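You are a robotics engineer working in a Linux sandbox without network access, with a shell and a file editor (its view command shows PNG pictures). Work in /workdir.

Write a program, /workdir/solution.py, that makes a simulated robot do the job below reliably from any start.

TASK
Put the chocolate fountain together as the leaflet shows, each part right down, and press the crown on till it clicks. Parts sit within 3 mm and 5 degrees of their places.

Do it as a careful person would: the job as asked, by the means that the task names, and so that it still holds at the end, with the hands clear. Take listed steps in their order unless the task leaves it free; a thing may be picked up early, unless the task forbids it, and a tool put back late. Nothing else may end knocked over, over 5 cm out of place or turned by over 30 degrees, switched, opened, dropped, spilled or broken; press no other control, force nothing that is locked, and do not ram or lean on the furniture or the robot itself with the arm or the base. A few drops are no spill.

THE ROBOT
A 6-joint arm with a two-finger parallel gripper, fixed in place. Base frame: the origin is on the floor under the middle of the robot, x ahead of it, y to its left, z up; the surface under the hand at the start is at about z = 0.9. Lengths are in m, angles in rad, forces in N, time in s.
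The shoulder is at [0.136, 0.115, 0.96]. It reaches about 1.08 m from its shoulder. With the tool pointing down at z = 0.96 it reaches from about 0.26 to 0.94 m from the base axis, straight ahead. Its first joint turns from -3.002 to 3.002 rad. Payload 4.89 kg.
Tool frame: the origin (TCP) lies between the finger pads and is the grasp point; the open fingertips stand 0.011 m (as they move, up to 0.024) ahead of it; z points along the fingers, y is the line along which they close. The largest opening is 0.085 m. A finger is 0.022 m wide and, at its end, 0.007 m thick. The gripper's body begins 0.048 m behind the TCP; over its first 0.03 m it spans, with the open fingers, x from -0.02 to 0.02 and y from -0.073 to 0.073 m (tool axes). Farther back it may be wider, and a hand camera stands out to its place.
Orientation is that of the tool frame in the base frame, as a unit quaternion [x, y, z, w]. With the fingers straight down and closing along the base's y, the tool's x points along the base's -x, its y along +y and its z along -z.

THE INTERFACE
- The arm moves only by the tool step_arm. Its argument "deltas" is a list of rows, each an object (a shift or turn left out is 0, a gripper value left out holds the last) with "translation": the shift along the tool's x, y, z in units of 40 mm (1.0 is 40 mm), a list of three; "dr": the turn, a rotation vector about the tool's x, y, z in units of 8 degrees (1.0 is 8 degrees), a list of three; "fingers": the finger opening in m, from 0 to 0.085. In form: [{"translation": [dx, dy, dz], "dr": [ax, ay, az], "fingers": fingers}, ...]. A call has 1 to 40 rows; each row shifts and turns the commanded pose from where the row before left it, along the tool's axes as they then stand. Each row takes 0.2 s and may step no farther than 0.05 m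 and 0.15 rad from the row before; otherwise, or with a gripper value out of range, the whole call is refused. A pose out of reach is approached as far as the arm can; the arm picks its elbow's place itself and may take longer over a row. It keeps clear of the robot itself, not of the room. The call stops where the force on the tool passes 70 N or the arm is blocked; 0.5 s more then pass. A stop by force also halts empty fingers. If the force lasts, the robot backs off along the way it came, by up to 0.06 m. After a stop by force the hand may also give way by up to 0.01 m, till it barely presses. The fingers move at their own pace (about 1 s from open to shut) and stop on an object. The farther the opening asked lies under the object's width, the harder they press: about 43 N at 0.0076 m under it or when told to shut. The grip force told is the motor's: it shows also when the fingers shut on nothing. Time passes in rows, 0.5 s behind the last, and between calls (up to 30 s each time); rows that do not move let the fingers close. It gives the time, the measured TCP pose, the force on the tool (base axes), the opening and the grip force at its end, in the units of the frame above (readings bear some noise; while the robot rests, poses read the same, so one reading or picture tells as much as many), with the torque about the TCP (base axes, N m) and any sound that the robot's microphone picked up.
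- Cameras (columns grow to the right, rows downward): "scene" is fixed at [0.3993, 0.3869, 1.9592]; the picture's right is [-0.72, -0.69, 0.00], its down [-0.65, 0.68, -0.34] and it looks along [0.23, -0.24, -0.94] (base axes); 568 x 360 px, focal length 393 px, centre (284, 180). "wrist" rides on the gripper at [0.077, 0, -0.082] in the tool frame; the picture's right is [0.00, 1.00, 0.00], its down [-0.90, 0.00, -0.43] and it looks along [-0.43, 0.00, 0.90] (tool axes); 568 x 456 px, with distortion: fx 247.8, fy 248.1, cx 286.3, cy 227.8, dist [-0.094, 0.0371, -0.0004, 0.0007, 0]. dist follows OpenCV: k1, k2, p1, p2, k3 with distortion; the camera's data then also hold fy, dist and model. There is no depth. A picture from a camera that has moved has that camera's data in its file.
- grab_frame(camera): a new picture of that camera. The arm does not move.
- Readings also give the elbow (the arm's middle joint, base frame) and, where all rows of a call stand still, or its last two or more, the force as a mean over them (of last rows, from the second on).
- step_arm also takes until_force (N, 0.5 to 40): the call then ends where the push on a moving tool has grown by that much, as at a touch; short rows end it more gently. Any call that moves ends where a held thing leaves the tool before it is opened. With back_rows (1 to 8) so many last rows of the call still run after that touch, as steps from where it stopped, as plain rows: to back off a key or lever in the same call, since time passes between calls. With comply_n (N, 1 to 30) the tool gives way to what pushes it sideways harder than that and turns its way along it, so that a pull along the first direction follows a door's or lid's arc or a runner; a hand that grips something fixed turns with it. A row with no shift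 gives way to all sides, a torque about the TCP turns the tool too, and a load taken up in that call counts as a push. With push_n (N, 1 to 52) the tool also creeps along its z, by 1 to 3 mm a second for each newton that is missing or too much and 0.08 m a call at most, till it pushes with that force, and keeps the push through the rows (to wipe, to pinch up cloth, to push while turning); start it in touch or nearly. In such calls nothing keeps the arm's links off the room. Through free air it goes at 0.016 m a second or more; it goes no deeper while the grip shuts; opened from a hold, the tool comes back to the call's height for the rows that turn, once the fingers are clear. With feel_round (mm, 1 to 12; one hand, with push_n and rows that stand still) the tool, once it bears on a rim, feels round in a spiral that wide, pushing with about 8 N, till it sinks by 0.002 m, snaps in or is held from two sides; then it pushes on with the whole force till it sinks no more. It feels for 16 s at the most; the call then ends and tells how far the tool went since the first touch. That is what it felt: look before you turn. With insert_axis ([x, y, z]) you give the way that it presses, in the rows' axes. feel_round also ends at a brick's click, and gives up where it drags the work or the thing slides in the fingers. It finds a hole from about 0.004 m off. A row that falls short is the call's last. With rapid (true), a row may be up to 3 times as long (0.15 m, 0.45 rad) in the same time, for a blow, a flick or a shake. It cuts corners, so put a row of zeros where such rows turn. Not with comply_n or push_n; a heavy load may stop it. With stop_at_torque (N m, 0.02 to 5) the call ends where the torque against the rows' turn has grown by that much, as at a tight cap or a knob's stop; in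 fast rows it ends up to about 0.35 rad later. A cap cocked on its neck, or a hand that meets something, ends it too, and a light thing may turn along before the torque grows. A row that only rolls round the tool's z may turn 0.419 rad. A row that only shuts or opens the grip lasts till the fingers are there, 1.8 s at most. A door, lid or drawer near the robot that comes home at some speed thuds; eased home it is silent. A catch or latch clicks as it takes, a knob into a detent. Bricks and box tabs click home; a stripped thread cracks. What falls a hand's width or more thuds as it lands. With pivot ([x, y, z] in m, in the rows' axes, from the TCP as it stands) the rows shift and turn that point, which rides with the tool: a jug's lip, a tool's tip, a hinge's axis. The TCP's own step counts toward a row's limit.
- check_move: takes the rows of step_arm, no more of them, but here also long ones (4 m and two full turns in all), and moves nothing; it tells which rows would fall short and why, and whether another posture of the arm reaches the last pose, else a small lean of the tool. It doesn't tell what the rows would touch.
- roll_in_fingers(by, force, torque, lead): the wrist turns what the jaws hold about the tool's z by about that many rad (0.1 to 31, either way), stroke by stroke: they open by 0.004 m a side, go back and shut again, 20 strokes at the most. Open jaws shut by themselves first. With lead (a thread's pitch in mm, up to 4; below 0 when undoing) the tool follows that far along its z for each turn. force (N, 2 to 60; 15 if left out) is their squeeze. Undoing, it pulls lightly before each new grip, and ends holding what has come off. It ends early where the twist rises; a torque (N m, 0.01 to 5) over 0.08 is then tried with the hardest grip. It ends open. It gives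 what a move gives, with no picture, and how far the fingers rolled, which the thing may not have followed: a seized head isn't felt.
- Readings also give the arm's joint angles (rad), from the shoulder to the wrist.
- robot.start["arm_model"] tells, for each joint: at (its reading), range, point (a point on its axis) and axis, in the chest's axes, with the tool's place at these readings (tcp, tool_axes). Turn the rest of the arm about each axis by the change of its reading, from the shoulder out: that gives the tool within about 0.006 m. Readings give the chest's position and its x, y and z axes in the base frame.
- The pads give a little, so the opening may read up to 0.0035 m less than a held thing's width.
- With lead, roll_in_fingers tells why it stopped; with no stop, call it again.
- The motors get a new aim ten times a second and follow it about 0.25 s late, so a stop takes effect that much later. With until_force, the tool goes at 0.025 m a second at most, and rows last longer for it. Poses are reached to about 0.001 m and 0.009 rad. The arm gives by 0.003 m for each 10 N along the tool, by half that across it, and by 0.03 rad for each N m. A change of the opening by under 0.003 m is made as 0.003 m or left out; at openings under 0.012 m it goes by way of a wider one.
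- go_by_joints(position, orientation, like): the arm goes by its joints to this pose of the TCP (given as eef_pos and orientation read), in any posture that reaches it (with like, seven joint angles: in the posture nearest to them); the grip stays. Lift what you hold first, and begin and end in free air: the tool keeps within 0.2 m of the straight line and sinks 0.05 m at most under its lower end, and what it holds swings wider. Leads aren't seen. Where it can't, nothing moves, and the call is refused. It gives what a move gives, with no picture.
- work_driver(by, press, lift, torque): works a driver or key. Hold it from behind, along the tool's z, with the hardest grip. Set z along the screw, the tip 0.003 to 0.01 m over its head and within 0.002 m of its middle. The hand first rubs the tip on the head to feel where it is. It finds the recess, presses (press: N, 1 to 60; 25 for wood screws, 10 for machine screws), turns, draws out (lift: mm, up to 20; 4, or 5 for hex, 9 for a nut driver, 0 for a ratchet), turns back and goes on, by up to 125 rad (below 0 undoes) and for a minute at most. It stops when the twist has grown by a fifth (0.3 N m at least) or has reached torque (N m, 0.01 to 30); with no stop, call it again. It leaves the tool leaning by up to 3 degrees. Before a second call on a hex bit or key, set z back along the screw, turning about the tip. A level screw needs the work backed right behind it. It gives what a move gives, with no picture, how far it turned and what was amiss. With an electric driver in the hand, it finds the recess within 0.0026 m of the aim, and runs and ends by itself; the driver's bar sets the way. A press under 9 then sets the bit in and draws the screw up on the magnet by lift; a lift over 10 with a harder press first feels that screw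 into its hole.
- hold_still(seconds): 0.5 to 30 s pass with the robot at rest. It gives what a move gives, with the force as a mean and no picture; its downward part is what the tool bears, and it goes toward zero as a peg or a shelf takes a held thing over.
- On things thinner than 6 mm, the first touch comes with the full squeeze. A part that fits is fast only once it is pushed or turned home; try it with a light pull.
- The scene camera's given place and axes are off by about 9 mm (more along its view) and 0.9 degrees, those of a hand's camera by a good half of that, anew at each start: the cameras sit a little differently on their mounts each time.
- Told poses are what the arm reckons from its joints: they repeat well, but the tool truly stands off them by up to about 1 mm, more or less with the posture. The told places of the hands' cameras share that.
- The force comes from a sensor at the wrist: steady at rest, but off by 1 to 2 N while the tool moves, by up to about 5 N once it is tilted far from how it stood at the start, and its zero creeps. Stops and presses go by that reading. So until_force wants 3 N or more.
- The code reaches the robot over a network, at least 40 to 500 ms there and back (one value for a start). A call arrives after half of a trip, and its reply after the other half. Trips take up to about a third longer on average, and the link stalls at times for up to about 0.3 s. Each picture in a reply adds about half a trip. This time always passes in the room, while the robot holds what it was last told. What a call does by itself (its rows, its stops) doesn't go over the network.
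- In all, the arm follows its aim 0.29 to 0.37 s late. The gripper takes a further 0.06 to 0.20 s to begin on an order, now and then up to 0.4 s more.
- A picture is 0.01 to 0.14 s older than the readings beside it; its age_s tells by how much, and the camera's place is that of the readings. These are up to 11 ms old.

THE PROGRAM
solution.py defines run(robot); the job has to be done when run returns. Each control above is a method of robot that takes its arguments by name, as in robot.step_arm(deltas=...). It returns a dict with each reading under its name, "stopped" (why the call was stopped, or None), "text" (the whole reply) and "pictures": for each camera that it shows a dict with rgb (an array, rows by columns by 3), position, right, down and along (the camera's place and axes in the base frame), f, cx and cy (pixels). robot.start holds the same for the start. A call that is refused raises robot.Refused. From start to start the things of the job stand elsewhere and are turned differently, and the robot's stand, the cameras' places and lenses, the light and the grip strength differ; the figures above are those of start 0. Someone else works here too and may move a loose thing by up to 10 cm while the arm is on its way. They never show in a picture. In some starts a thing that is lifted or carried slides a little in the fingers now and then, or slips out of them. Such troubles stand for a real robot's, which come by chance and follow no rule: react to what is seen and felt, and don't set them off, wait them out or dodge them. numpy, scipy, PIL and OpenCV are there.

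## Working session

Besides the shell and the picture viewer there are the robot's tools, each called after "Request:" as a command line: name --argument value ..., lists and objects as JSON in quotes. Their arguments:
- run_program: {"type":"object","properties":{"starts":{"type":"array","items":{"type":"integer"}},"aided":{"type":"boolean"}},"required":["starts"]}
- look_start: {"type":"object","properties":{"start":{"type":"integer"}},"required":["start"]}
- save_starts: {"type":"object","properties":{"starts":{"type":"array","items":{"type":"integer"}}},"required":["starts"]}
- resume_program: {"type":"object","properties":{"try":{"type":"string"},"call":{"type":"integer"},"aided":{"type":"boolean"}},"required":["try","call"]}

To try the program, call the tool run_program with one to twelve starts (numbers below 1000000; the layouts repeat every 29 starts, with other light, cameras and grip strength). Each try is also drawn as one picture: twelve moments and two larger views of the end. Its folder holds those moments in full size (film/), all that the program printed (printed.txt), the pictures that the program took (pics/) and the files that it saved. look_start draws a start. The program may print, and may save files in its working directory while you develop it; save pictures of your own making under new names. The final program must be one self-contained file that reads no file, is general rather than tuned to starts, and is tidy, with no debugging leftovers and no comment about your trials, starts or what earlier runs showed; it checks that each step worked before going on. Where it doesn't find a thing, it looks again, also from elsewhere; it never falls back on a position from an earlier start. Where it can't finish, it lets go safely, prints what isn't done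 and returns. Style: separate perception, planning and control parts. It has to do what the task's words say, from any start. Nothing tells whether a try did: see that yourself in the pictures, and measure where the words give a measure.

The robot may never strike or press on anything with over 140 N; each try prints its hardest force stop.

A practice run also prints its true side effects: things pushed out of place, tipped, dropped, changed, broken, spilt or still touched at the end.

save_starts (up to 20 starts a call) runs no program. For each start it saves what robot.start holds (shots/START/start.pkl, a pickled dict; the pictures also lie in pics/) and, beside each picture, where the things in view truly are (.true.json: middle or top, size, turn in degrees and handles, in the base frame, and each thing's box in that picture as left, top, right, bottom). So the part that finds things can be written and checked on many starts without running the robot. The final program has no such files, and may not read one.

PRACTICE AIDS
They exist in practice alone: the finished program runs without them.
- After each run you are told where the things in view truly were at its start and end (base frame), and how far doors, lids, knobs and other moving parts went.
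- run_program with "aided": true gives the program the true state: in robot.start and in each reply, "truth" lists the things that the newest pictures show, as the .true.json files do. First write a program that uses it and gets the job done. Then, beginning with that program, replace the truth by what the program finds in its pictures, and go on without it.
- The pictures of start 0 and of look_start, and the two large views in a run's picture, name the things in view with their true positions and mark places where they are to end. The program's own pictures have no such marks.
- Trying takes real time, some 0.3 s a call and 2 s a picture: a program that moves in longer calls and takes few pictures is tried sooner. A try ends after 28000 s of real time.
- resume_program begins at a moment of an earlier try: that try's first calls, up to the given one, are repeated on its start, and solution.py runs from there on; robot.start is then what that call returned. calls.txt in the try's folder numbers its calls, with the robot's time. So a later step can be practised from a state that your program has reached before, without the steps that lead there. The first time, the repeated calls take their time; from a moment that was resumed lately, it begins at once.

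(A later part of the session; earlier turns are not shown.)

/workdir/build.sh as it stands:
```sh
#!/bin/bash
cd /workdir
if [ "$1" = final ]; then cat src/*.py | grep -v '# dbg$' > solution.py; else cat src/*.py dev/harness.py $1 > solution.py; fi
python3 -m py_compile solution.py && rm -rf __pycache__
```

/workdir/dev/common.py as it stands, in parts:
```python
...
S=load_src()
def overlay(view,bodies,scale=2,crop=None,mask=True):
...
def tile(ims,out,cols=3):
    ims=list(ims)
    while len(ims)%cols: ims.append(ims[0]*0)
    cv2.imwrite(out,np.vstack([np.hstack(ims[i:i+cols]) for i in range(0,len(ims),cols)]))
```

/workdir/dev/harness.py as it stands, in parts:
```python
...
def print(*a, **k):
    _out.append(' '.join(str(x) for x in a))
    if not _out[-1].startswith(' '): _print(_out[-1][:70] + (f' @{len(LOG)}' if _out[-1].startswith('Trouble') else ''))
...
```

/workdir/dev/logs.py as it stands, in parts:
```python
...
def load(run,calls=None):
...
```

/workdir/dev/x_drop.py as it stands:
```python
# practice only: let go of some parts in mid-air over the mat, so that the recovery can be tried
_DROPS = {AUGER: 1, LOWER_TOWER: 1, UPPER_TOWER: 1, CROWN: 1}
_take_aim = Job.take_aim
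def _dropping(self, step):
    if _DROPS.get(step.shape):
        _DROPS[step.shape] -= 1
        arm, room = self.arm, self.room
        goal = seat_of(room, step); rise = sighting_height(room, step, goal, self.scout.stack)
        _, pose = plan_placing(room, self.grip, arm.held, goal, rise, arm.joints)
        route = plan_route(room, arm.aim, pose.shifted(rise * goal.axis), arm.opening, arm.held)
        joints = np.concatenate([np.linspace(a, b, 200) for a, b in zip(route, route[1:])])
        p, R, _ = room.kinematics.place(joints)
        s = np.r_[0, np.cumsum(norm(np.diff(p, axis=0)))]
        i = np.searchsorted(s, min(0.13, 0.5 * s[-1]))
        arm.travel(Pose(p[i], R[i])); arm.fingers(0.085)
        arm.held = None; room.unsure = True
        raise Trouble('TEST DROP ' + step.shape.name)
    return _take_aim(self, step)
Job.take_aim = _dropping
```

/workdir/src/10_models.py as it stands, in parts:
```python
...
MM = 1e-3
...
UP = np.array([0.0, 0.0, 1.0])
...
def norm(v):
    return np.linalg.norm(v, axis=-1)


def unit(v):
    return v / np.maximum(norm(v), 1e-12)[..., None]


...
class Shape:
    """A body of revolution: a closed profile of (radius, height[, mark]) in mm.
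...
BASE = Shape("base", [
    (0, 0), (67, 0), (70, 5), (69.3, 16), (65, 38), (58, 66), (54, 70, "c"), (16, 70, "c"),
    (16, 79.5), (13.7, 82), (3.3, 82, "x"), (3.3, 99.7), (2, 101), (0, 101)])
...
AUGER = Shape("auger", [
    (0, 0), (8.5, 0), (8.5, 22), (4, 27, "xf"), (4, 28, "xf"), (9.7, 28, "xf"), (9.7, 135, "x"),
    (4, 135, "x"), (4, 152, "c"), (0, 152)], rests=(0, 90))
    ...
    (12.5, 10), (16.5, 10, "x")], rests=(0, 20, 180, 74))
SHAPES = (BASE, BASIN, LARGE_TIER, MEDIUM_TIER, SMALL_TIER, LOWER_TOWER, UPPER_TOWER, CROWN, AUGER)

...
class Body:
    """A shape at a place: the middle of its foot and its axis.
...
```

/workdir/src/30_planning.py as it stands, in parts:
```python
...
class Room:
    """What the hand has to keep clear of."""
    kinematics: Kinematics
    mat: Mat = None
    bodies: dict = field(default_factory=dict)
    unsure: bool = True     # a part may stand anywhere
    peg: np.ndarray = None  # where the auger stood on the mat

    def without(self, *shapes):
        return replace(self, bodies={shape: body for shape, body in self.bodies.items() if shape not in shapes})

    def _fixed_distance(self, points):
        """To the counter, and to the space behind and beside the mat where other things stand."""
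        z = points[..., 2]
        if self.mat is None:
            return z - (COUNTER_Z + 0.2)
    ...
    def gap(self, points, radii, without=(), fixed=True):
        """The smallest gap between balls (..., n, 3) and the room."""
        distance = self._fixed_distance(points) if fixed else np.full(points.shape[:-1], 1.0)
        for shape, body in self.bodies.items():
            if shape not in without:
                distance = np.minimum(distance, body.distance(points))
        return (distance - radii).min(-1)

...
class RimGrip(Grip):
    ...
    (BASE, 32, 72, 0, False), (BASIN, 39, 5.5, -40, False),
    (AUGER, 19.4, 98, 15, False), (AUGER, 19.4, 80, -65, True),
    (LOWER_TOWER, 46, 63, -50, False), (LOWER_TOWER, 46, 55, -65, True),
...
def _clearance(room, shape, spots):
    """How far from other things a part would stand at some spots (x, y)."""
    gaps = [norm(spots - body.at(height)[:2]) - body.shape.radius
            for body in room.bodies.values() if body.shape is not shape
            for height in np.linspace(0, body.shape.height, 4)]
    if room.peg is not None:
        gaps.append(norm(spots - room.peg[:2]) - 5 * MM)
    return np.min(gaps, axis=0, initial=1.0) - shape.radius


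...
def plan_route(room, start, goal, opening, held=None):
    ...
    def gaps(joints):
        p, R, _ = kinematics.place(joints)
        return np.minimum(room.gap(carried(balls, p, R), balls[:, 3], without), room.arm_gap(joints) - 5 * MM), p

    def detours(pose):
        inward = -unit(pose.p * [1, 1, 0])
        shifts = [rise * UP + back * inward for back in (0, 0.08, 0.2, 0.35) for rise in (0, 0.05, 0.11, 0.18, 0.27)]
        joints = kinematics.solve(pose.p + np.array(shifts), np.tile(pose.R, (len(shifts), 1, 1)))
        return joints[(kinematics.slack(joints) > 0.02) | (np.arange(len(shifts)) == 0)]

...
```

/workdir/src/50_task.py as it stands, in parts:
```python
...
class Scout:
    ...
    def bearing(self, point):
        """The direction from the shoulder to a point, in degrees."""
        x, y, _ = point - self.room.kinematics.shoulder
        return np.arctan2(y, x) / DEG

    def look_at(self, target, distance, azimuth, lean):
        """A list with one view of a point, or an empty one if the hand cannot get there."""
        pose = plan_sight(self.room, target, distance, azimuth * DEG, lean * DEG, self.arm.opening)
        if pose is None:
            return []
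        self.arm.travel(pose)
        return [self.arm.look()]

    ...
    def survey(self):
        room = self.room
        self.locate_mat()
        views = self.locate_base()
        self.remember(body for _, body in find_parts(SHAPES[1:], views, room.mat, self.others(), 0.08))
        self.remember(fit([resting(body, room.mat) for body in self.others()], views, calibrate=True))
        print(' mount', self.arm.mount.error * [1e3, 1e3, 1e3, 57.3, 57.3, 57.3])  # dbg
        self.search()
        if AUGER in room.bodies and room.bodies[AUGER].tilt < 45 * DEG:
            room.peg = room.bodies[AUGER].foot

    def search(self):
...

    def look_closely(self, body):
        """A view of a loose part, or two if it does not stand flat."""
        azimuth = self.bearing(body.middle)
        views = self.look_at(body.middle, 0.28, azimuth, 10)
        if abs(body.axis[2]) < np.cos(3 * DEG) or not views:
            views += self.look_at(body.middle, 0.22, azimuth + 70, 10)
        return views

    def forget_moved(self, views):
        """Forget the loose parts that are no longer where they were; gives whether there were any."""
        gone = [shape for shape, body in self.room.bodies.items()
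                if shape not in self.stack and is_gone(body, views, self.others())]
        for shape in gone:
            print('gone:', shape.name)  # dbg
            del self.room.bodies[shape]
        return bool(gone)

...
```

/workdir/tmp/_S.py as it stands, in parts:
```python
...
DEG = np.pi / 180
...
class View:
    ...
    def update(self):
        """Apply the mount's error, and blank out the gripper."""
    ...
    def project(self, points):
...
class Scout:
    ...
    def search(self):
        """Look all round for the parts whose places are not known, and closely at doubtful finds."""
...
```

View /workdir/tmp/a.png

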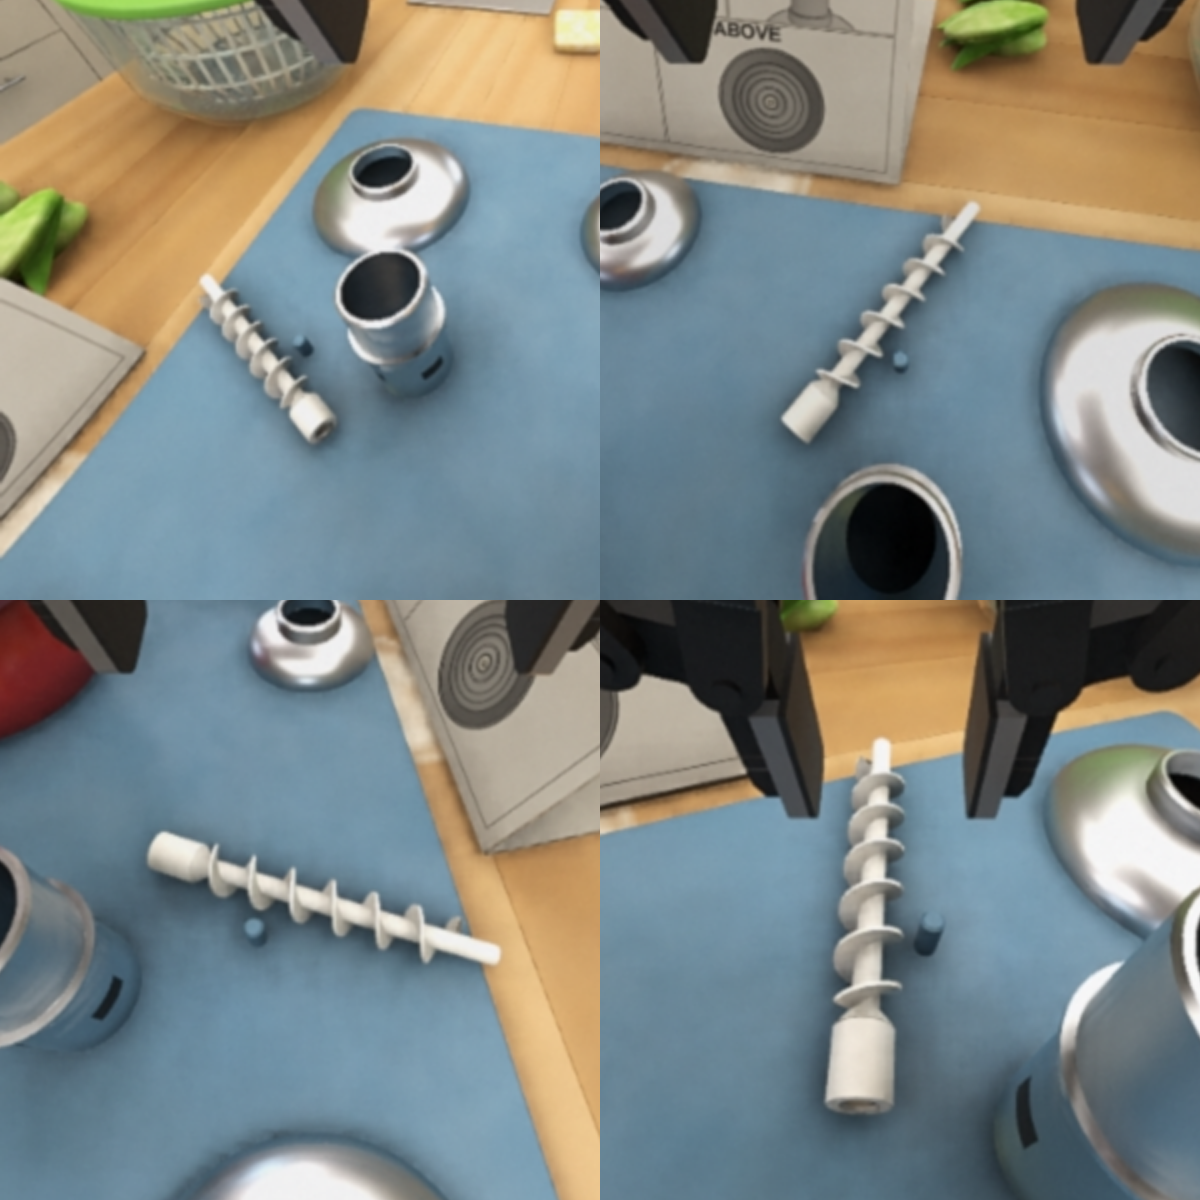

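```bash
cd /workdir; python3 - <<'EOF'
p='src/10_models.py'; s=open(p).read()
s=s.replace('''SHAPES = (BASE,''','''PEG = Shape("peg", [(0, 0), (4, 0), (4, 18), (0, 18)])     # on the mat, for the auger to stand on
SHAPES = (BASE,''')
open(p,'w').write(s)

p='src/30_planning.py'; s=open(p).read()
s=s.replace('''    peg: np.ndarray = None  # where the auger stood on the mat
''','''    peg: Body = None
''')
s=s.replace('''    def without(self, *shapes):
''','''    def obstacles(self, without):
        return [body for body in [*self.bodies.values(), self.peg] if body and body.shape not in without]

    def without(self, *shapes):
''')
s=s.replace('''        for shape, body in self.bodies.items():
            if shape not in without:
                distance = np.minimum(distance, body.distance(points))
''','''        for body in self.obstacles(without):
            distance = np.minimum(distance, body.distance(points))
''')
s=s.replace('''            for body in room.bodies.values() if body.shape is not shape
            for height in np.linspace(0, body.shape.height, 4)]
    if room.peg is not None:
        gaps.append(norm(spots - room.peg[:2]) - 5 * MM)
''','''            for body in room.obstacles([shape]) for height in np.linspace(0, body.shape.height, 4)]
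''')
s=s.replace("(AUGER, 19.4, 80, -65, True),","(AUGER, 19.4, 55, -65, True), (AUGER, 19.4, 100, -65, True),")
s=s.replace('''        inward = -unit(pose.p * [1, 1, 0])
        shifts = [rise * UP + back * inward for back in (0, 0.08, 0.2, 0.35) for rise in (0, 0.05, 0.11, 0.18, 0.27)]
''','''        sideways = [-back * unit(pose.p * [1, 1, 0]) for back in (0, 0.08, 0.2, 0.35)]
        if BASE in room.bodies:
            sideways.append(0.06 * unit((pose.p - room.bodies[BASE].foot) * [1, 1, 0]))
        shifts = [rise * UP + side for side in sideways for rise in (0, 0.05, 0.11, 0.18, 0.27)]
''')
open(p,'w').write(s)

p='src/50_task.py'; s=open(p).read()
s=s.replace("            room.peg = room.bodies[AUGER].foot\n","            room.peg = Body(PEG, room.bodies[AUGER].foot, UP)\n")
open(p,'w').write(s)
EOF
grep -n "peg\|PEG" src/*.py; ./build.sh dev/x_drop.py
```

```text
src/10_models.py:205:PEG = Shape("peg", [(0, 0), (4, 0), (4, 18), (0, 18)])     # on the mat, for the auger to stand on
src/30_planning.py:105:    peg: Body = None
src/30_planning.py:108:        return [body for body in [*self.bodies.values(), self.peg] if body and body.shape not in without]
src/30_planning.py:440:    slants = () if held.shape is AUGER else (0.2, 0.5)      # the auger stands on a peg
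src/50_task.py:84:            room.peg = Body(PEG, room.bodies[AUGER].foot, UP)
```

Request:
run_program --starts '[22,3,14,26]' --aided true

```text
start 22: the program ran to its end; ended at 1023 s after 493 calls; force stops 0; side effects: none; picture: runs/024_start22/film.png
truly, at the start (base frame, m): fountain base middle [0.69, 0.316, 0.958], turned 91.0 degrees; fountain basin middle [0.81, 0.54, 0.925], turned -90.0 degrees; auger middle [0.835, 0.12, 0.984], turned -90.0 degrees; lower tower middle [0.763, 0.112, 0.953], turned -120.0 degrees; upper tower middle [0.858, 0.384, 0.957], turned 36.0 degrees; large tier middle [0.835, -0.015, 0.925], turned -90.0 degrees; medium tier middle [0.626, -0.013, 0.924], turned -68.0 degrees; small tier middle [0.885, 0.293, 0.922], turned 6.0 degrees; fountain crown middle [0.612, 0.542, 0.919], turned 156.0 degrees
truly, at the end (base frame, m): fountain base middle [0.69, 0.316, 0.958], turned 91.0 degrees; fountain basin middle [0.69, 0.315, 0.995], turned -105.0 degrees; auger middle [0.69, 0.316, 1.066], turned -68.0 degrees; upper tower middle [0.689, 0.315, 1.106], turned 39.0 degrees; large tier middle [0.69, 0.316, 1.031], turned -60.0 degrees; medium tier middle [0.689, 0.315, 1.076], turned -113.0 degrees; small tier middle [0.689, 0.315, 1.117], turned 9.0 degrees; fountain crown middle [0.689, 0.315, 1.156], turned 150.0 degrees
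truly, parts that move: salad spinner lid turns from 0 (shut) to 100 (open) degrees: -0 at the start, -0 to -0 on the way, -0 at the end; salad spinner crank turns from 0 (shut) to 360 (open) degrees: 0 at the start, 0 to 0 on the way, 0 at the end; spinner basket turns from 0 (shut) to 360 (open) degrees: 0 at the start, 0 to 0 on the way, 0 at the end
[call 58 heard: thud]
Trouble: TEST DROP auger. @58
[call 115 heard: thud]
Trouble: TEST DROP lower tower. @115
[call 200 heard: thud]
Trouble: TEST DROP upper tower. @200
gone: upper tower
again: upper tower
again: upper tower
again: upper tower
[call 426 heard: thud]
Trouble: TEST DROP crown. @426
The fountain is put together and its crown has clicked.

start 3: the program ran to its end; ended at 1004 s after 428 calls; force stops 0; side effects: none; picture: runs/024_start3/film.png
truly, at the start (base frame, m): fountain base middle [0.724, 0.236, 0.958], turned 82.0 degrees; fountain basin middle [0.78, 0.583, 0.925], turned 5.0 degrees; auger middle [0.785, 0.12, 0.984], turned -90.0 degrees; lower tower middle [0.711, 0.097, 0.953], turned 7.0 degrees; upper tower middle [0.581, 0.526, 0.957], turned 95.0 degrees; large tier middle [0.769, -0.069, 0.925], turned -89.0 degrees; medium tier middle [0.592, -0.022, 0.924], turned 75.0 degrees; small tier middle [0.615, 0.41, 0.922], turned -90.0 degrees; fountain crown middle [0.596, 0.608, 0.919], turned -119.0 degrees
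truly, at the end (base frame, m): fountain base middle [0.724, 0.236, 0.958], turned 82.0 degrees; fountain basin middle [0.724, 0.237, 0.995], turned -9.0 degrees; auger middle [0.837, 0.203, 0.918], turned -35.0 degrees; lower tower middle [0.711, 0.097, 0.953], turned 7.0 degrees; upper tower middle [0.581, 0.526, 0.957], turned 95.0 degrees; large tier middle [0.769, -0.069, 0.925], turned -89.0 degrees; medium tier middle [0.592, -0.022, 0.924], turned 75.0 degrees; small tier middle [0.615, 0.41, 0.922], turned -90.0 degrees; fountain crown middle [0.596, 0.608, 0.919], turned -119.0 degrees
truly, parts that move: salad spinner lid turns from 0 (shut) to 100 (open) degrees: -0 at the start, -0 to -0 on the way, -0 at the end; salad spinner crank turns from 0 (shut) to 360 (open) degrees: 0 at the start, 0 to 0 on the way, 0 at the end; spinner basket turns from 0 (shut) to 360 (open) degrees: 0 at the start, 0 to 0 on the way, 0 at the end
Trouble: stopped in row 4: the held thing left the tool; the commanded @31
[call 88 heard: thud]
Trouble: TEST DROP auger. @88
Trouble: the auger is not to be found. @201
Trouble: the auger is not to be found. @311
Trouble: the auger is not to be found. @424
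Giving up: the auger is not to be found.
Not done: set on the auger, set on the lower tower, set on the large t

start 14: the program ran to its end; ended at 1104 s after 411 calls; force stops 0; side effects: none; picture: runs/024_start14/film.png
truly, at the start (base frame, m): fountain base middle [0.719, 0.058, 0.958], turned -108.0 degrees; fountain basin middle [0.86, 0.39, 0.925], turned -90.0 degrees; auger middle [0.885, -0.03, 0.984], turned -90.0 degrees; lower tower middle [0.893, 0.108, 0.953], turned -171.0 degrees; upper tower middle [0.663, 0.376, 0.957], turned -80.0 degrees; large tier middle [0.874, -0.195, 0.925], turned 78.0 degrees; medium tier middle [0.676, -0.146, 0.924], turned 157.0 degrees; small tier middle [0.675, 0.293, 0.922], turned -176.0 degrees; fountain crown middle [0.705, 0.45, 0.919], turned 90.0 degrees
truly, at the end (base frame, m): fountain base middle [0.719, 0.058, 0.958], turned -107.0 degrees; fountain basin middle [0.719, 0.058, 0.995], turned -103.0 degrees; auger middle [0.772, 0.046, 1.021], turned -102.0 degrees; lower tower middle [0.893, 0.108, 0.953], turned -171.0 degrees; upper tower middle [0.663, 0.376, 0.957], turned -80.0 degrees; large tier middle [0.874, -0.195, 0.925], turned 78.0 degrees; medium tier middle [0.676, -0.146, 0.924], turned 157.0 degrees; small tier middle [0.675, 0.293, 0.922], turned -176.0 degrees; fountain crown middle [0.705, 0.45, 0.919], turned 90.0 degrees
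truly, parts that move: salad spinner lid turns from 0 (shut) to 100 (open) degrees: -0 at the start, -0 to -0 on the way, -0 at the end; spinner basket turns from 0 (shut) to 360 (open) degrees: 0 at the start, 0 to 0 on the way, 0 at the end; salad spinner crank turns from 0 (shut) to 360 (open) degrees: 0 at the start, 0 to 0 on the way, 0 at the end
[call 57 heard: thud]
Trouble: TEST DROP auger. @57
Trouble: the auger does not sit on its seat. @107
Trouble: the auger is not to be found. @205
Trouble: the auger is not to be found. @305
Trouble: the auger is not to be found. @407
Giving up: the auger is not to be found.
Not done: set on the auger, set on the lower tower, set on the large t

start 26: the program ran to its end; ended at 805 s after 372 calls; force stops 0; side effects: none; picture: runs/024_start26/film.png
truly, at the start (base frame, m): fountain base middle [0.589, 0.141, 0.958], turned -119.0 degrees; fountain basin middle [0.76, 0.44, 0.925], turned -90.0 degrees; auger middle [0.785, 0.02, 0.984], turned -90.0 degrees; lower tower middle [0.801, 0.228, 0.953], turned 11.0 degrees; upper tower middle [0.614, 0.405, 0.957], turned 171.0 degrees; large tier middle [0.773, -0.194, 0.925], turned 80.0 degrees; medium tier middle [0.551, -0.151, 0.923], turned -153.0 degrees; small tier middle [0.56, 0.314, 0.922], turned 104.0 degrees; fountain crown middle [0.57, 0.501, 0.919], turned 30.0 degrees
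truly, at the end (base frame, m): fountain base middle [0.589, 0.141, 0.958], turned -119.0 degrees; fountain basin middle [0.589, 0.141, 0.995], turned -105.0 degrees; auger middle [0.589, 0.141, 1.066], turned -75.0 degrees; upper tower middle [0.589, 0.141, 1.106], turned 154.0 degrees; large tier middle [0.589, 0.141, 1.031], turned 95.0 degrees; medium tier middle [0.589, 0.141, 1.076], turned -139.0 degrees; small tier middle [0.589, 0.14, 1.117], turned 87.0 degrees; fountain crown middle [0.589, 0.141, 1.156], turned -11.0 degrees
truly, parts that move: salad spinner lid turns from 0 (shut) to 100 (open) degrees: -0 at the start, -0 to -0 on the way, -0 at the end; salad spinner crank turns from 0 (shut) to 360 (open) degrees: 0 at the start, 0 to 0 on the way, 0 at the end; spinner basket turns from 0 (shut) to 360 (open) degrees: 0 at the start, 0 to 0 on the way, 0 at the end
[call 56 heard: thud]
Trouble: TEST DROP auger. @56
[call 115 heard: thud]
Trouble: TEST DROP lower tower. @115
[call 204 heard: thud]
Trouble: TEST DROP upper tower. @204
[call 314 heard: thud]
Trouble: TEST DROP crown. @314
The fountain is put together and its crown has clicked.
```

```bash
cd /workdir; echo == 14; grep -v -E "seen |flipped" runs/024_start14/dbg.txt | sed -n '/TEST DROP auger/,$p' | head -42 | cut -c1-140; echo == 3; grep -v -E "seen |flipped" runs/024_start3/dbg.txt | sed -n '/TEST DROP auger/,$p' | head -22 | cut -c1-140; echo == 22; grep -v -E "seen |flipped" runs/024_start22/dbg.txt | sed -n '/gone: upper/,/ medium tier$/p' | head -70 | cut -c1-140
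```

```text
== 14
Trouble: TEST DROP auger.
  stack 0.89 [ 0.02 -0.06] TRUTH [1.08 0.86 0.59] 0.1/0
  seating 0.15 [-25.92  20.18  44.24] 24.4 TRUTH [-88.35  88.42 119.58] 24.3/0 #5 @65
 search ['auger']
     detect auger True 0.5
     detect auger False 0.5
  refit auger 0.66 [-2.44 -1.48  0.49] 2.9 TRUTH [ 3.77  2.18 -0.27] 2.9/0
 auger
  refit auger 0.52 [ 0.85 -0.77  0.26] 0.8 TRUTH [ 4.62  1.41 -0.01] 0.8/0
  grip lean 15 z [ 0.27 -0.03 -0.96] True
  refit auger 0.69 [-1.4  -0.05 -0.44] 2.2 TRUTH [ 3.22  1.36 -0.45] 2.2/0
  at grip [-0.49  0.27 -0.39] [ 0.9 -0.1  0.5]
  closed 20.4 [ 1.   -0.11  0.56]
  held [-3.49  0.12  3.07] 2.7 0.19 0.5 SLID open 20.4 TRUTH [ 7.67  0.24 -2.26] 5.0/1 #6 @92
  place cost 0.07 z [ 0.22 -0.01 -0.98]
  held [-13.44  -0.03  -3.95] 12.3 0.29 0.39  open 20.4 TRUTH [ 6.93  0.79 -2.89] 0.1/4 #7 @94
  stack 0.74 [-0.08  0.07] TRUTH [0.99 0.93 0.59] 0.1/0
  lower 59 lag [-0.12  0.08] err [ 0.36 -0.24  0.6 ] [ 0.4 -0.7 -0.5]
  lower 25 lag [-0.48  0.32] err [-0.18  0.35  0.62] [ 1.3 -0.7 -0.2]
  held [-13.95  -0.01   3.5 ] 13.4 0.27 0.39  open 20.4 TRUTH [ 6.63  0.29 -3.29] 0.1/4 #8 @97
  stack 0.84 [0.12 0.04] TRUTH [1.15 0.96 0.6 ] 0.1/0
  lower 23 lag [-0.3  -0.03] err [ 0.48 -0.39  0.61] [ 0.9  0.  -0.3]
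  lower 21 lag [-0.79  0.36] err [-0.07  0.31  0.52] [ 0.8 -0.5 -0.4]
  lower -8 lag [-0.72  0.05] err [-0.24  0.16 10.21] [ 1.2 -0.3  1.2]
  height 2.2 tilt 0.1
  stack 0.83 [-0.05  0.03] TRUTH [1.11 0.98 0.6 ] 0.1/0
  seating 0.12 [-25.33  25.56  42.89] 29.7 TRUTH [-49.26  13.38  78.02] 29.7/87 #9 @107
Trouble: the auger does not sit on its seat.
  stack 0.77 [-0.11  0.02] TRUTH [1.  1.  0.6] 0.1/0
  seating 0.12 [-25.79  25.94  43.3 ] 31.2 TRUTH [-48.95  12.14  77.39] 31.2/87 #10 @114
 search ['auger']
     detect auger True 0.18
     detect auger False 0.27
 search ['auger']
     detect auger True 0.25
     detect auger False 0.27
 search ['auger']
     detect auger True 0.25
     detect auger False 0.27
  stack 0.77 [-0.09  0.01] TRUTH [0.91 1.02 0.6 ] 0.1/0
  seating 0.12 [-25.56  25.95  43.41] 31.2 TRUTH [-49.03  12.04  77.56] 31.1/87 #11 @161
 auger
== 3
Trouble: TEST DROP auger.
  stack 0.71 [-0.62 -0.28] TRUTH [ 0.14 -0.25  0.43] 0.1/0
  seating 0.07 [ 14.07 -39.56  21.39] 31.2 TRUTH [-115.25   28.89  158.35] 31.2/90 #7 @95
 search ['auger']
     detect auger True 0.17
     detect auger False 0.45
  refit auger -0.03 [ 1.93 -0.14  0.53] 92.2 TRUTH [  37.04 -247.69   -0.29] 92.2/90
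 search ['auger']
     detect auger True 0.23
     detect auger False 0.43
  refit auger 0.32 [ 0.67  0.9  -0.07] 88.4 TRUTH [ 39.54 431.07  -4.21] 88.4/90
 search ['auger']
     detect auger True 0.37
     detect auger False 0.37
  stack 0.72 [-0.05 -0.17] TRUTH [ 0.1  -0.42  0.43] 0.1/0
  seating 0.06 [ 11.85 -37.46  29.36] 29.7 TRUTH [-108.8    31.95  167.32] 29.7/90 #8 @154
 auger
 search ['auger']
     detect auger True 0.12
     detect auger False 0.45
  refit auger -0.03 [ 1.71 -0.43  0.59] 91.0 TRUTH [  37.05 -246.94   -1.02] 91.0/90
 search ['auger']
== 22
gone: upper tower
 search ['upper tower']
     detect upper tower True 0.24
     detect upper tower False 0.51
  refit upper tower 0.57 [ 0.26  0.74 -1.73] 95.0 TRUTH [ 1.49 -2.74 -1.09] 95.0/96
  refit upper tower 0.62 [-0.89 -0.15  1.67] 96.1 TRUTH [ 0.6  -2.89  0.58] 96.1/96
  grip lean -65 z [-0.51 -0.15 -0.85] True
  refit upper tower 0.69 [0.12 0.02 0.19] 95.6 TRUTH [ 0.72 -2.87  0.78] 95.6/96
  at grip [-0.13 -0.56 -0.13] [0.5 1.6 0.5]
  closed 31.2 [0.41 1.84 0.57]
  held [-0.31  0.47  0.81] 0.6 0.73 0.79  open 31.2 TRUTH [ 0.53 -1.72  1.03] 96.0/96 #24 @308
  place cost 0.52 z [ 0.45  0.79 -0.42]
  held [-0.73  0.83  0.66] 0.8 0.71 0.82  open 31.2 TRUTH [ 0.08 -1.7  -0.75] 1.2/1 #25 @311
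  stack 0.53 [-0.39 -0.34] TRUTH [ 0.78 -2.57  0.76] 0.1/0
  lower 112 lag [-0.38  0.68] err [ 0.15  1.09 -0.11] [ 0.5  0.7 -0.3]
  lower 20 lag [-0.53 -0.41] err [-0.97  0.02  0.17] [0.3 1.3 0.1]
  held [-0.24 -0.17 -0.08] 0.0 0.75 0.74  open 31.2 TRUTH [ 1.09 -2.31 -1.45] 0.3/1 #26 @314
  stack 0.55 [-2.06 -1.57] TRUTH [-0.89 -3.79  0.76] 0.1/0
  lower 18 lag [ 0.44 -0.43] err [ 0.29 -0.03  0.25] [ 0.8  1.1 -0.1]
  lower 16 lag [ 0.15 -0.4 ] err [ 0.19  0.07 -0.05] [ 0.9  1.1 -0.1]
  lower -8 lag [-0.04 -0.47] err [ 0.17  0.24 20.28] [0.8 1.5 0.5]
  held [-0.41 -0.04  0.79] 0.5 0.69 0.68  open 31.2 TRUTH [ 1.05 -1.69 -1.32] 0.4/1 #27 @318
  height 12.3 tilt 0.3
  held [-0.67  0.02  0.68] 0.9 0.66 0.67  open 31.2 TRUTH [ 1.02 -0.42 -1.29] 0.1/2 #28 @320
  height 12.3 tilt 0.2
again: upper tower
  place cost 0.07 z [ 0.47  0.78 -0.42]
  held [-0.69  0.03 -0.86] 2.2 0.72 0.85  open 31.2 TRUTH [ 0.98 -1.67 -1.47] 2.3/2 #29 @324
  stack 0.37 [2.38 1.21] TRUTH [ 1.49 -2.58  0.76] 0.1/0
  lower 112 lag [0.31 1.24] err [-0.29  0.12 -0.21] [ 1.   1.  -0.3]
  lower 20 lag [0.6  1.12] err [-0.38  0.38  0.06] [0.8 1.1 0.5]
  held [-0.1  -0.17 -0.37] 0.1 0.75 0.74  open 31.2 TRUTH [ 0.98 -2.11 -1.54] 0.4/0 #30 @327
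  stack 0.58 [-0.24  0.  ] TRUTH [-1.13 -3.79  0.76] 0.1/0
  lower 18 lag [0.98 0.74] err [ 0.61 -0.23 -0.83] [0.4 0.5 0.3]
  lower 16 lag [0.37 0.97] err [0.01 0.37 0.27] [ 0.5  0.6 -0.2]
  lower -8 lag [0.37 0.61] err [ 0.01  0.59 19.95] [0.6 0.6 0.1]
  held [ 0.23 -0.25 -0.86] 0.6 0.69 0.76  open 31.2 TRUTH [ 0.83 -1.98 -1.66] 0.1/0 #31 @331
  height 12.0 tilt 0.2
  held [ 0.23 -0.18 -0.86] 0.7 0.66 0.73  open 31.2 TRUTH [ 0.55 -1.05 -1.64] 0.1/0 #32 @333
  height 12.0 tilt 0.1
again: upper tower
  place cost 0.09 z [ 0.48  0.79 -0.38]
  held [-0.03 -0.15 -0.9 ] 0.8 0.76 0.83  open 31.2 TRUTH [ 0.21 -1.59 -1.53] 0.9/0 #33 @337
  stack 0.42 [2.3  1.61] TRUTH [ 1.17 -2.18  0.76] 0.1/0
  lower 113 lag [-0.25  0.41] err [-0.59  0.89 -0.08] [1.2 0.8 0. ]
  lower 20 lag [ 0.34 -0.48] err [ 0.03  0.78 -0.46] [0.4 1.2 0.2]
  held [0.16 0.03 0.11] 0.1 0.71 0.73  open 31.2 TRUTH [ 0.66 -2.01 -1.07] 0.2/1 #34 @340
  stack 0.61 [0.43 0.12] TRUTH [-0.71 -3.68  0.76] 0.1/0
  lower 18 lag [ 0.31 -1.25] err [ 0.44 -0.49  0.64] [0.3 1.3 0.5]
  lower 16 lag [-0.13 -0.76] err [-0.47  0.41  0.34] [0.5 1.5 0.3]
  lower -8 lag [ 0.33 -1.17] err [-0.62  0.32 20.44] [-0.2  1.2  0.9]
  held [-0.01  0.08 -0.18] 0.4 0.7 0.67  open 30.8 TRUTH [ 0.46 -1.51 -1.17] 0.2/0 #35 @344
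  height 12.4 tilt 0.2
  held [-0.09  0.01 -0.24] 0.8 0.7 0.67  open 30.8 TRUTH [ 0.45 -1.73 -1.28] 0.2/0 #36 @346
  height 12.3 tilt 0.1
again: upper tower
  place cost 0.1 z [ 0.48  0.79 -0.37]
  held [ 0.09  0.1  -0.07] 0.8 0.84 0.83  open 30.8 TRUTH [ 0.61 -1.48 -1.01] 0.7/0 #37 @350
  stack 0.43 [ 1.21 -1.84] TRUTH [ 0.51 -5.52  0.76] 0.1/0
  lower 113 lag [ 1.08 -0.01] err [ 0.14 -0.36 -0.24] [-0.1  1.   0.1]
  lower 20 lag [0.94 0.36] err [-0.27 -0.23 -0.33] [0.6 0.5 0.5]
  held [-0.11  0.03 -0.27] 0.1 0.72 0.72  open 30.8 TRUTH [ 0.7  -1.47 -0.94] 0.2/0 #38 @353
  stack 0.62 [-0.05 -0.01] TRUTH [-0.76 -3.68  0.76] 0.1/0
  lower 18 lag [1.21 0.59] err [ 0.39  0.47 -0.33] [0.5 0.9 0.5]
  lower 16 lag [0.83 0.12] err [-0.22 -0.63 -0.53] [0.7 0.6 0.5]
  lower -8 lag [1.05 0.76] err [0.32 0.37 6.39] [0.4 0.7 1.4]
  height -1.6 tilt 0.2
  stack 0.85 [1.87 1.77] TRUTH [ 1.12 -1.91  0.76] 0.1/0
  seating 0.72 [-0.56 -0.82  0.28] 0.2 TRUTH [ 1.26 -2.38  0.67] 0.1/0 #39 @364
 medium tier
```

```bash
cd /workdir; for r in runs/013_* runs/014_start1* runs/021_* runs/023_start{4,7,13} runs/024_start{22,26}; do echo -n "$(basename $r) "; sed -n '/^ auger$/,/^ lower tower$/p' $r/dbg.txt | grep -E "^  held" | sed -E 's/.*\] ([0-9.]+) ([0-9.-]+) ([0-9.-]+) (SLID)? open [0-9.]+ (TRUTH \[(.*)\])?.*/\2,\3\4(\6)/; s/  +/ /g' | tr '\n' ' '; echo; done | cut -c1-170; cd dev; cat > t20.py <<'EOF'
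from logs import *
import re
run='024_start14'
start,log,views,scene=load(run,range(76,98))
m=re.search(r'mount \[(.*)\]',open(f'/workdir/runs/{run}/dbg.txt').read())
views[0].mount.error=np.array(m.group(1).split(),float)/[1e3,1e3,1e3,57.3,57.3,57.3]
for v in views: v.update()
ims=[]
for v in views[-8:]:
    t=[t for t in v.truth if t['name']=='auger'][0]; print(v.call,t['centre'],t['tilt'])
    c=np.array(t['centre']); x,y=np.int32(np.clip(v.project(c[None])[0],100,[468,356]))
    ims.append(overlay(v,[S.Body(S.AUGER,c-0.076*S.UP,S.UP)],1.5,(x-100,y-100,x+100,y+100),False))
tile(ims,'/workdir/tmp/a.png',4)
EOF
python3 t20.py
```

```text
013_start0 0.62,0.7(0.08 0.28 0.2 ) 0.67,0.69(-0.71 0.6 -0.32) 0.67,0.71(-0.6 0.39 -0.03) 
013_start1 0.65,0.67(-1.31 -0.6 -0.31) 0.46,0.44(-1.09 -1.05 0.39) 0.39,0.41(-1.07 -0.06 0.08) 
013_start12 0.65,0.74(-1.22 0.41 -0.52) 0.33,0.49(-1.3 -0.1 -0.84) 0.24,0.41SLID(-0.33 0.6 0.42) 0.51,0.52(-0.75 1. 0.85) 0.41,0.41(-0.34 1. 0.65) 
013_start13 0.75,0.8(-0.22 0.74 -0.51) 0.44,0.44(-0.43 0.62 -0.8 ) 0.35,0.37( 0.37 0.62 -0.1 ) 
013_start14 0.56,0.63( 0.27 0.63 -0.4 ) 0.28,0.36( 0.79 -0.2 -0.72) 0.32,0.44(-0.11 1.1 0.18) 
013_start15 0.64,0.68(-0.86 0.02 0.17) 0.38,0.4(-0.23 0.12 0.83) 0.34,0.39(-0.54 0.2 0.12) 
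013_start7 0.53,0.68(-0.2 0.04 -0.13) 0.4,0.51( 0.13 -0.1 -0.64) 0.29,0.37( 0.19 0.32 -0.83) 
013_start9 0.7,0.69( 0.28 -0.44 0.38) 0.37,0.46(0.04 0.25 0.35) 0.41,0.41(-0.14 -0.04 0.05) 
014_start10 0.68,0.69( 0.76 -0.26 -0.5 ) 0.52,0.54( 0.6 -0.44 -0.01) 0.48,0.51(0.6 0.16 0.49) 
014_start17 0.65,0.72(-1.71 0.65 0.3 ) 0.36,0.42(-1.66 -0.03 0.46) 0.43,0.48(-1.36 0.37 0.56) 
014_start18 0.64,0.69(-0.76 -0.5 -0.39) 0.71,0.74(-0.9 -0.38 -0.5 ) 0.72,0.74(-0.61 -0.97 -0.19) 
014_start19 0.63,0.68(-0.99 0.29 0.76) 0.35,0.4(-0.15 0.29 0.43) 0.37,0.38(0.14 0.31 0.64) 
021_start17 0.73,0.74(-2.02 0.34 0.4 ) 0.38,0.45(-1.7 0.04 -0.32) 0.43,0.45(-2.41 -0.58 0.57) 
021_start2 0.71,0.75( 0.25 -0.66 0.1 ) 0.41,0.4( 0.28 -0.5 -0.53) 0.37,0.38(-0.12 -0.7 0.17) 
021_start46 0.51,0.53(-1.51 0.33 -0.31) 0.29,0.5SLID(-1.6 -0.13 -0.21) 0.45,0.49(-2.1 -0.31 0.08) 
021_start9 0.7,0.7(-0.07 0.01 -0.43) 0.45,0.49( 0.66 -0.69 -0.35) 0.41,0.42( 0.66 -0.29 -0.25) 
023_start4 0.55,0.69(-0.46 -0.06 0.09) 0.43,0.52(-0.13 -0.46 -0.6 ) 0.17,0.38SLID( 0.32 0.36 -0.58) 0.45,0.46( 0.14 0.89 -0.34) 
023_start7 0.58,0.65( 0.6 0.34 -0.21) 0.54,0.64( 0.1 0.44 -0.02) 0.28,0.41(-0.31 0.26 -0.55) 0.29,0.35( 0.68 -0.03 0.05) 
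023_start13 0.73,0.77(0.02 1.01 0.1 ) 0.71,0.68(-0.44 0.86 -0.2 ) 0.52,0.49(-0.14 0.53 0.41) 0.35,0.38(-0.64 0.13 -0.29) 
024_start22 0.56,0.57(-0.13 -2.26 -0.2 ) 0.44,0.69SLID( 1.09 -1.92 0.5 ) 0.57,0.58( 1.39 -2.56 0.53) 0.43,0.43( 1.04 -2.17 -0.04) 
024_start26 0.67,0.73(-0.28 0.61 -0.1 ) 0.71,0.72(-0.47 -0.27 0.07) 0.67,0.69(-0.86 -0.6 -0.15) 0.68,0.69(-0.97 0.29 0.25) 
77 [0.809, -0.026, 0.984] 0
80 [0.809, -0.026, 0.984] 0
82 [0.809, -0.026, 0.984] 0
84 [0.809, -0.026, 0.984] 0
87 [0.809, -0.026, 0.984] 0
92 [0.809, -0.025, 1.019] 1
94 [0.713, 0.058, 1.13] 4
97 [0.713, 0.059, 1.095] 4
```

View /workdir/tmp/a.png

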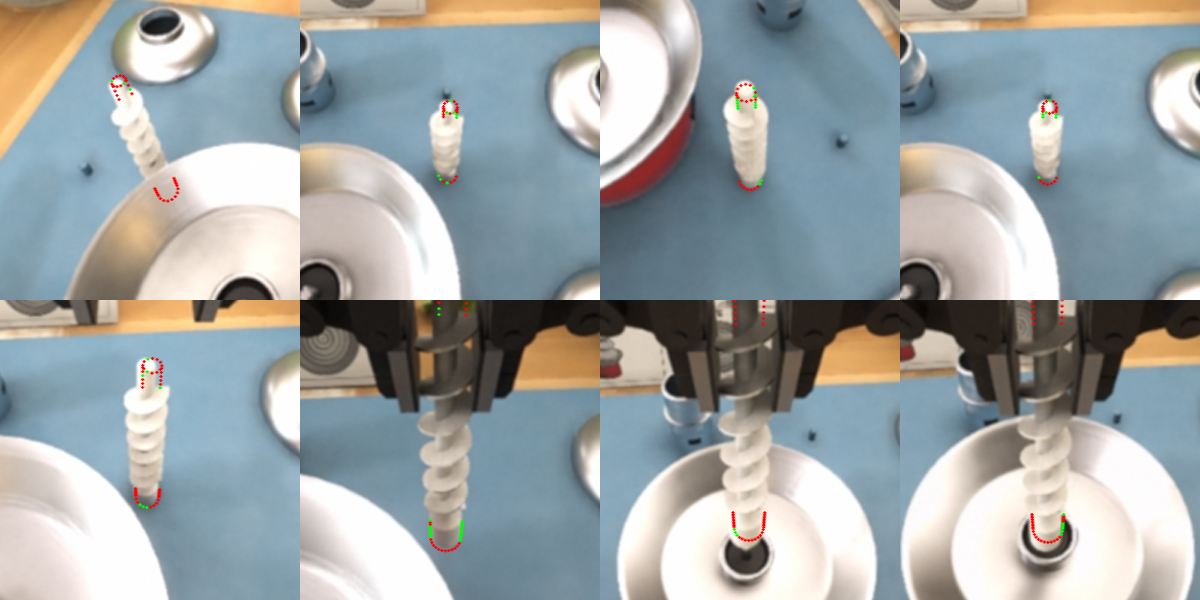

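```bash
cd /workdir; python3 - <<'EOF'
p='src/50_task.py'; s=open(p).read()
old=s[s.index('    def look_closely(self, body):'):s.index('    def forget_moved(')]
new='''    def look_closely(self, body):
        """A view of a loose part, or two if it does not stand flat; the slender auger is seen from two sides."""
        azimuth = self.bearing(body.middle)
        if body.shape is AUGER and not body.lies:
            return self.look_at(body.middle, 0.24, azimuth + 45, 40) + self.look_at(body.middle, 0.24, azimuth - 45, 40)
        views = self.look_at(body.middle, 0.28, azimuth, 10)
        if abs(body.axis[2]) < np.cos(3 * DEG) or not views:
            views += self.look_at(body.middle, 0.22, azimuth + 70, 10)
        return views

'''
s=s.replace(old,new)
open(p,'w').write(s)
EOF
./build.sh; cp -r src tmp/src_025
```

```text
(no output)
```

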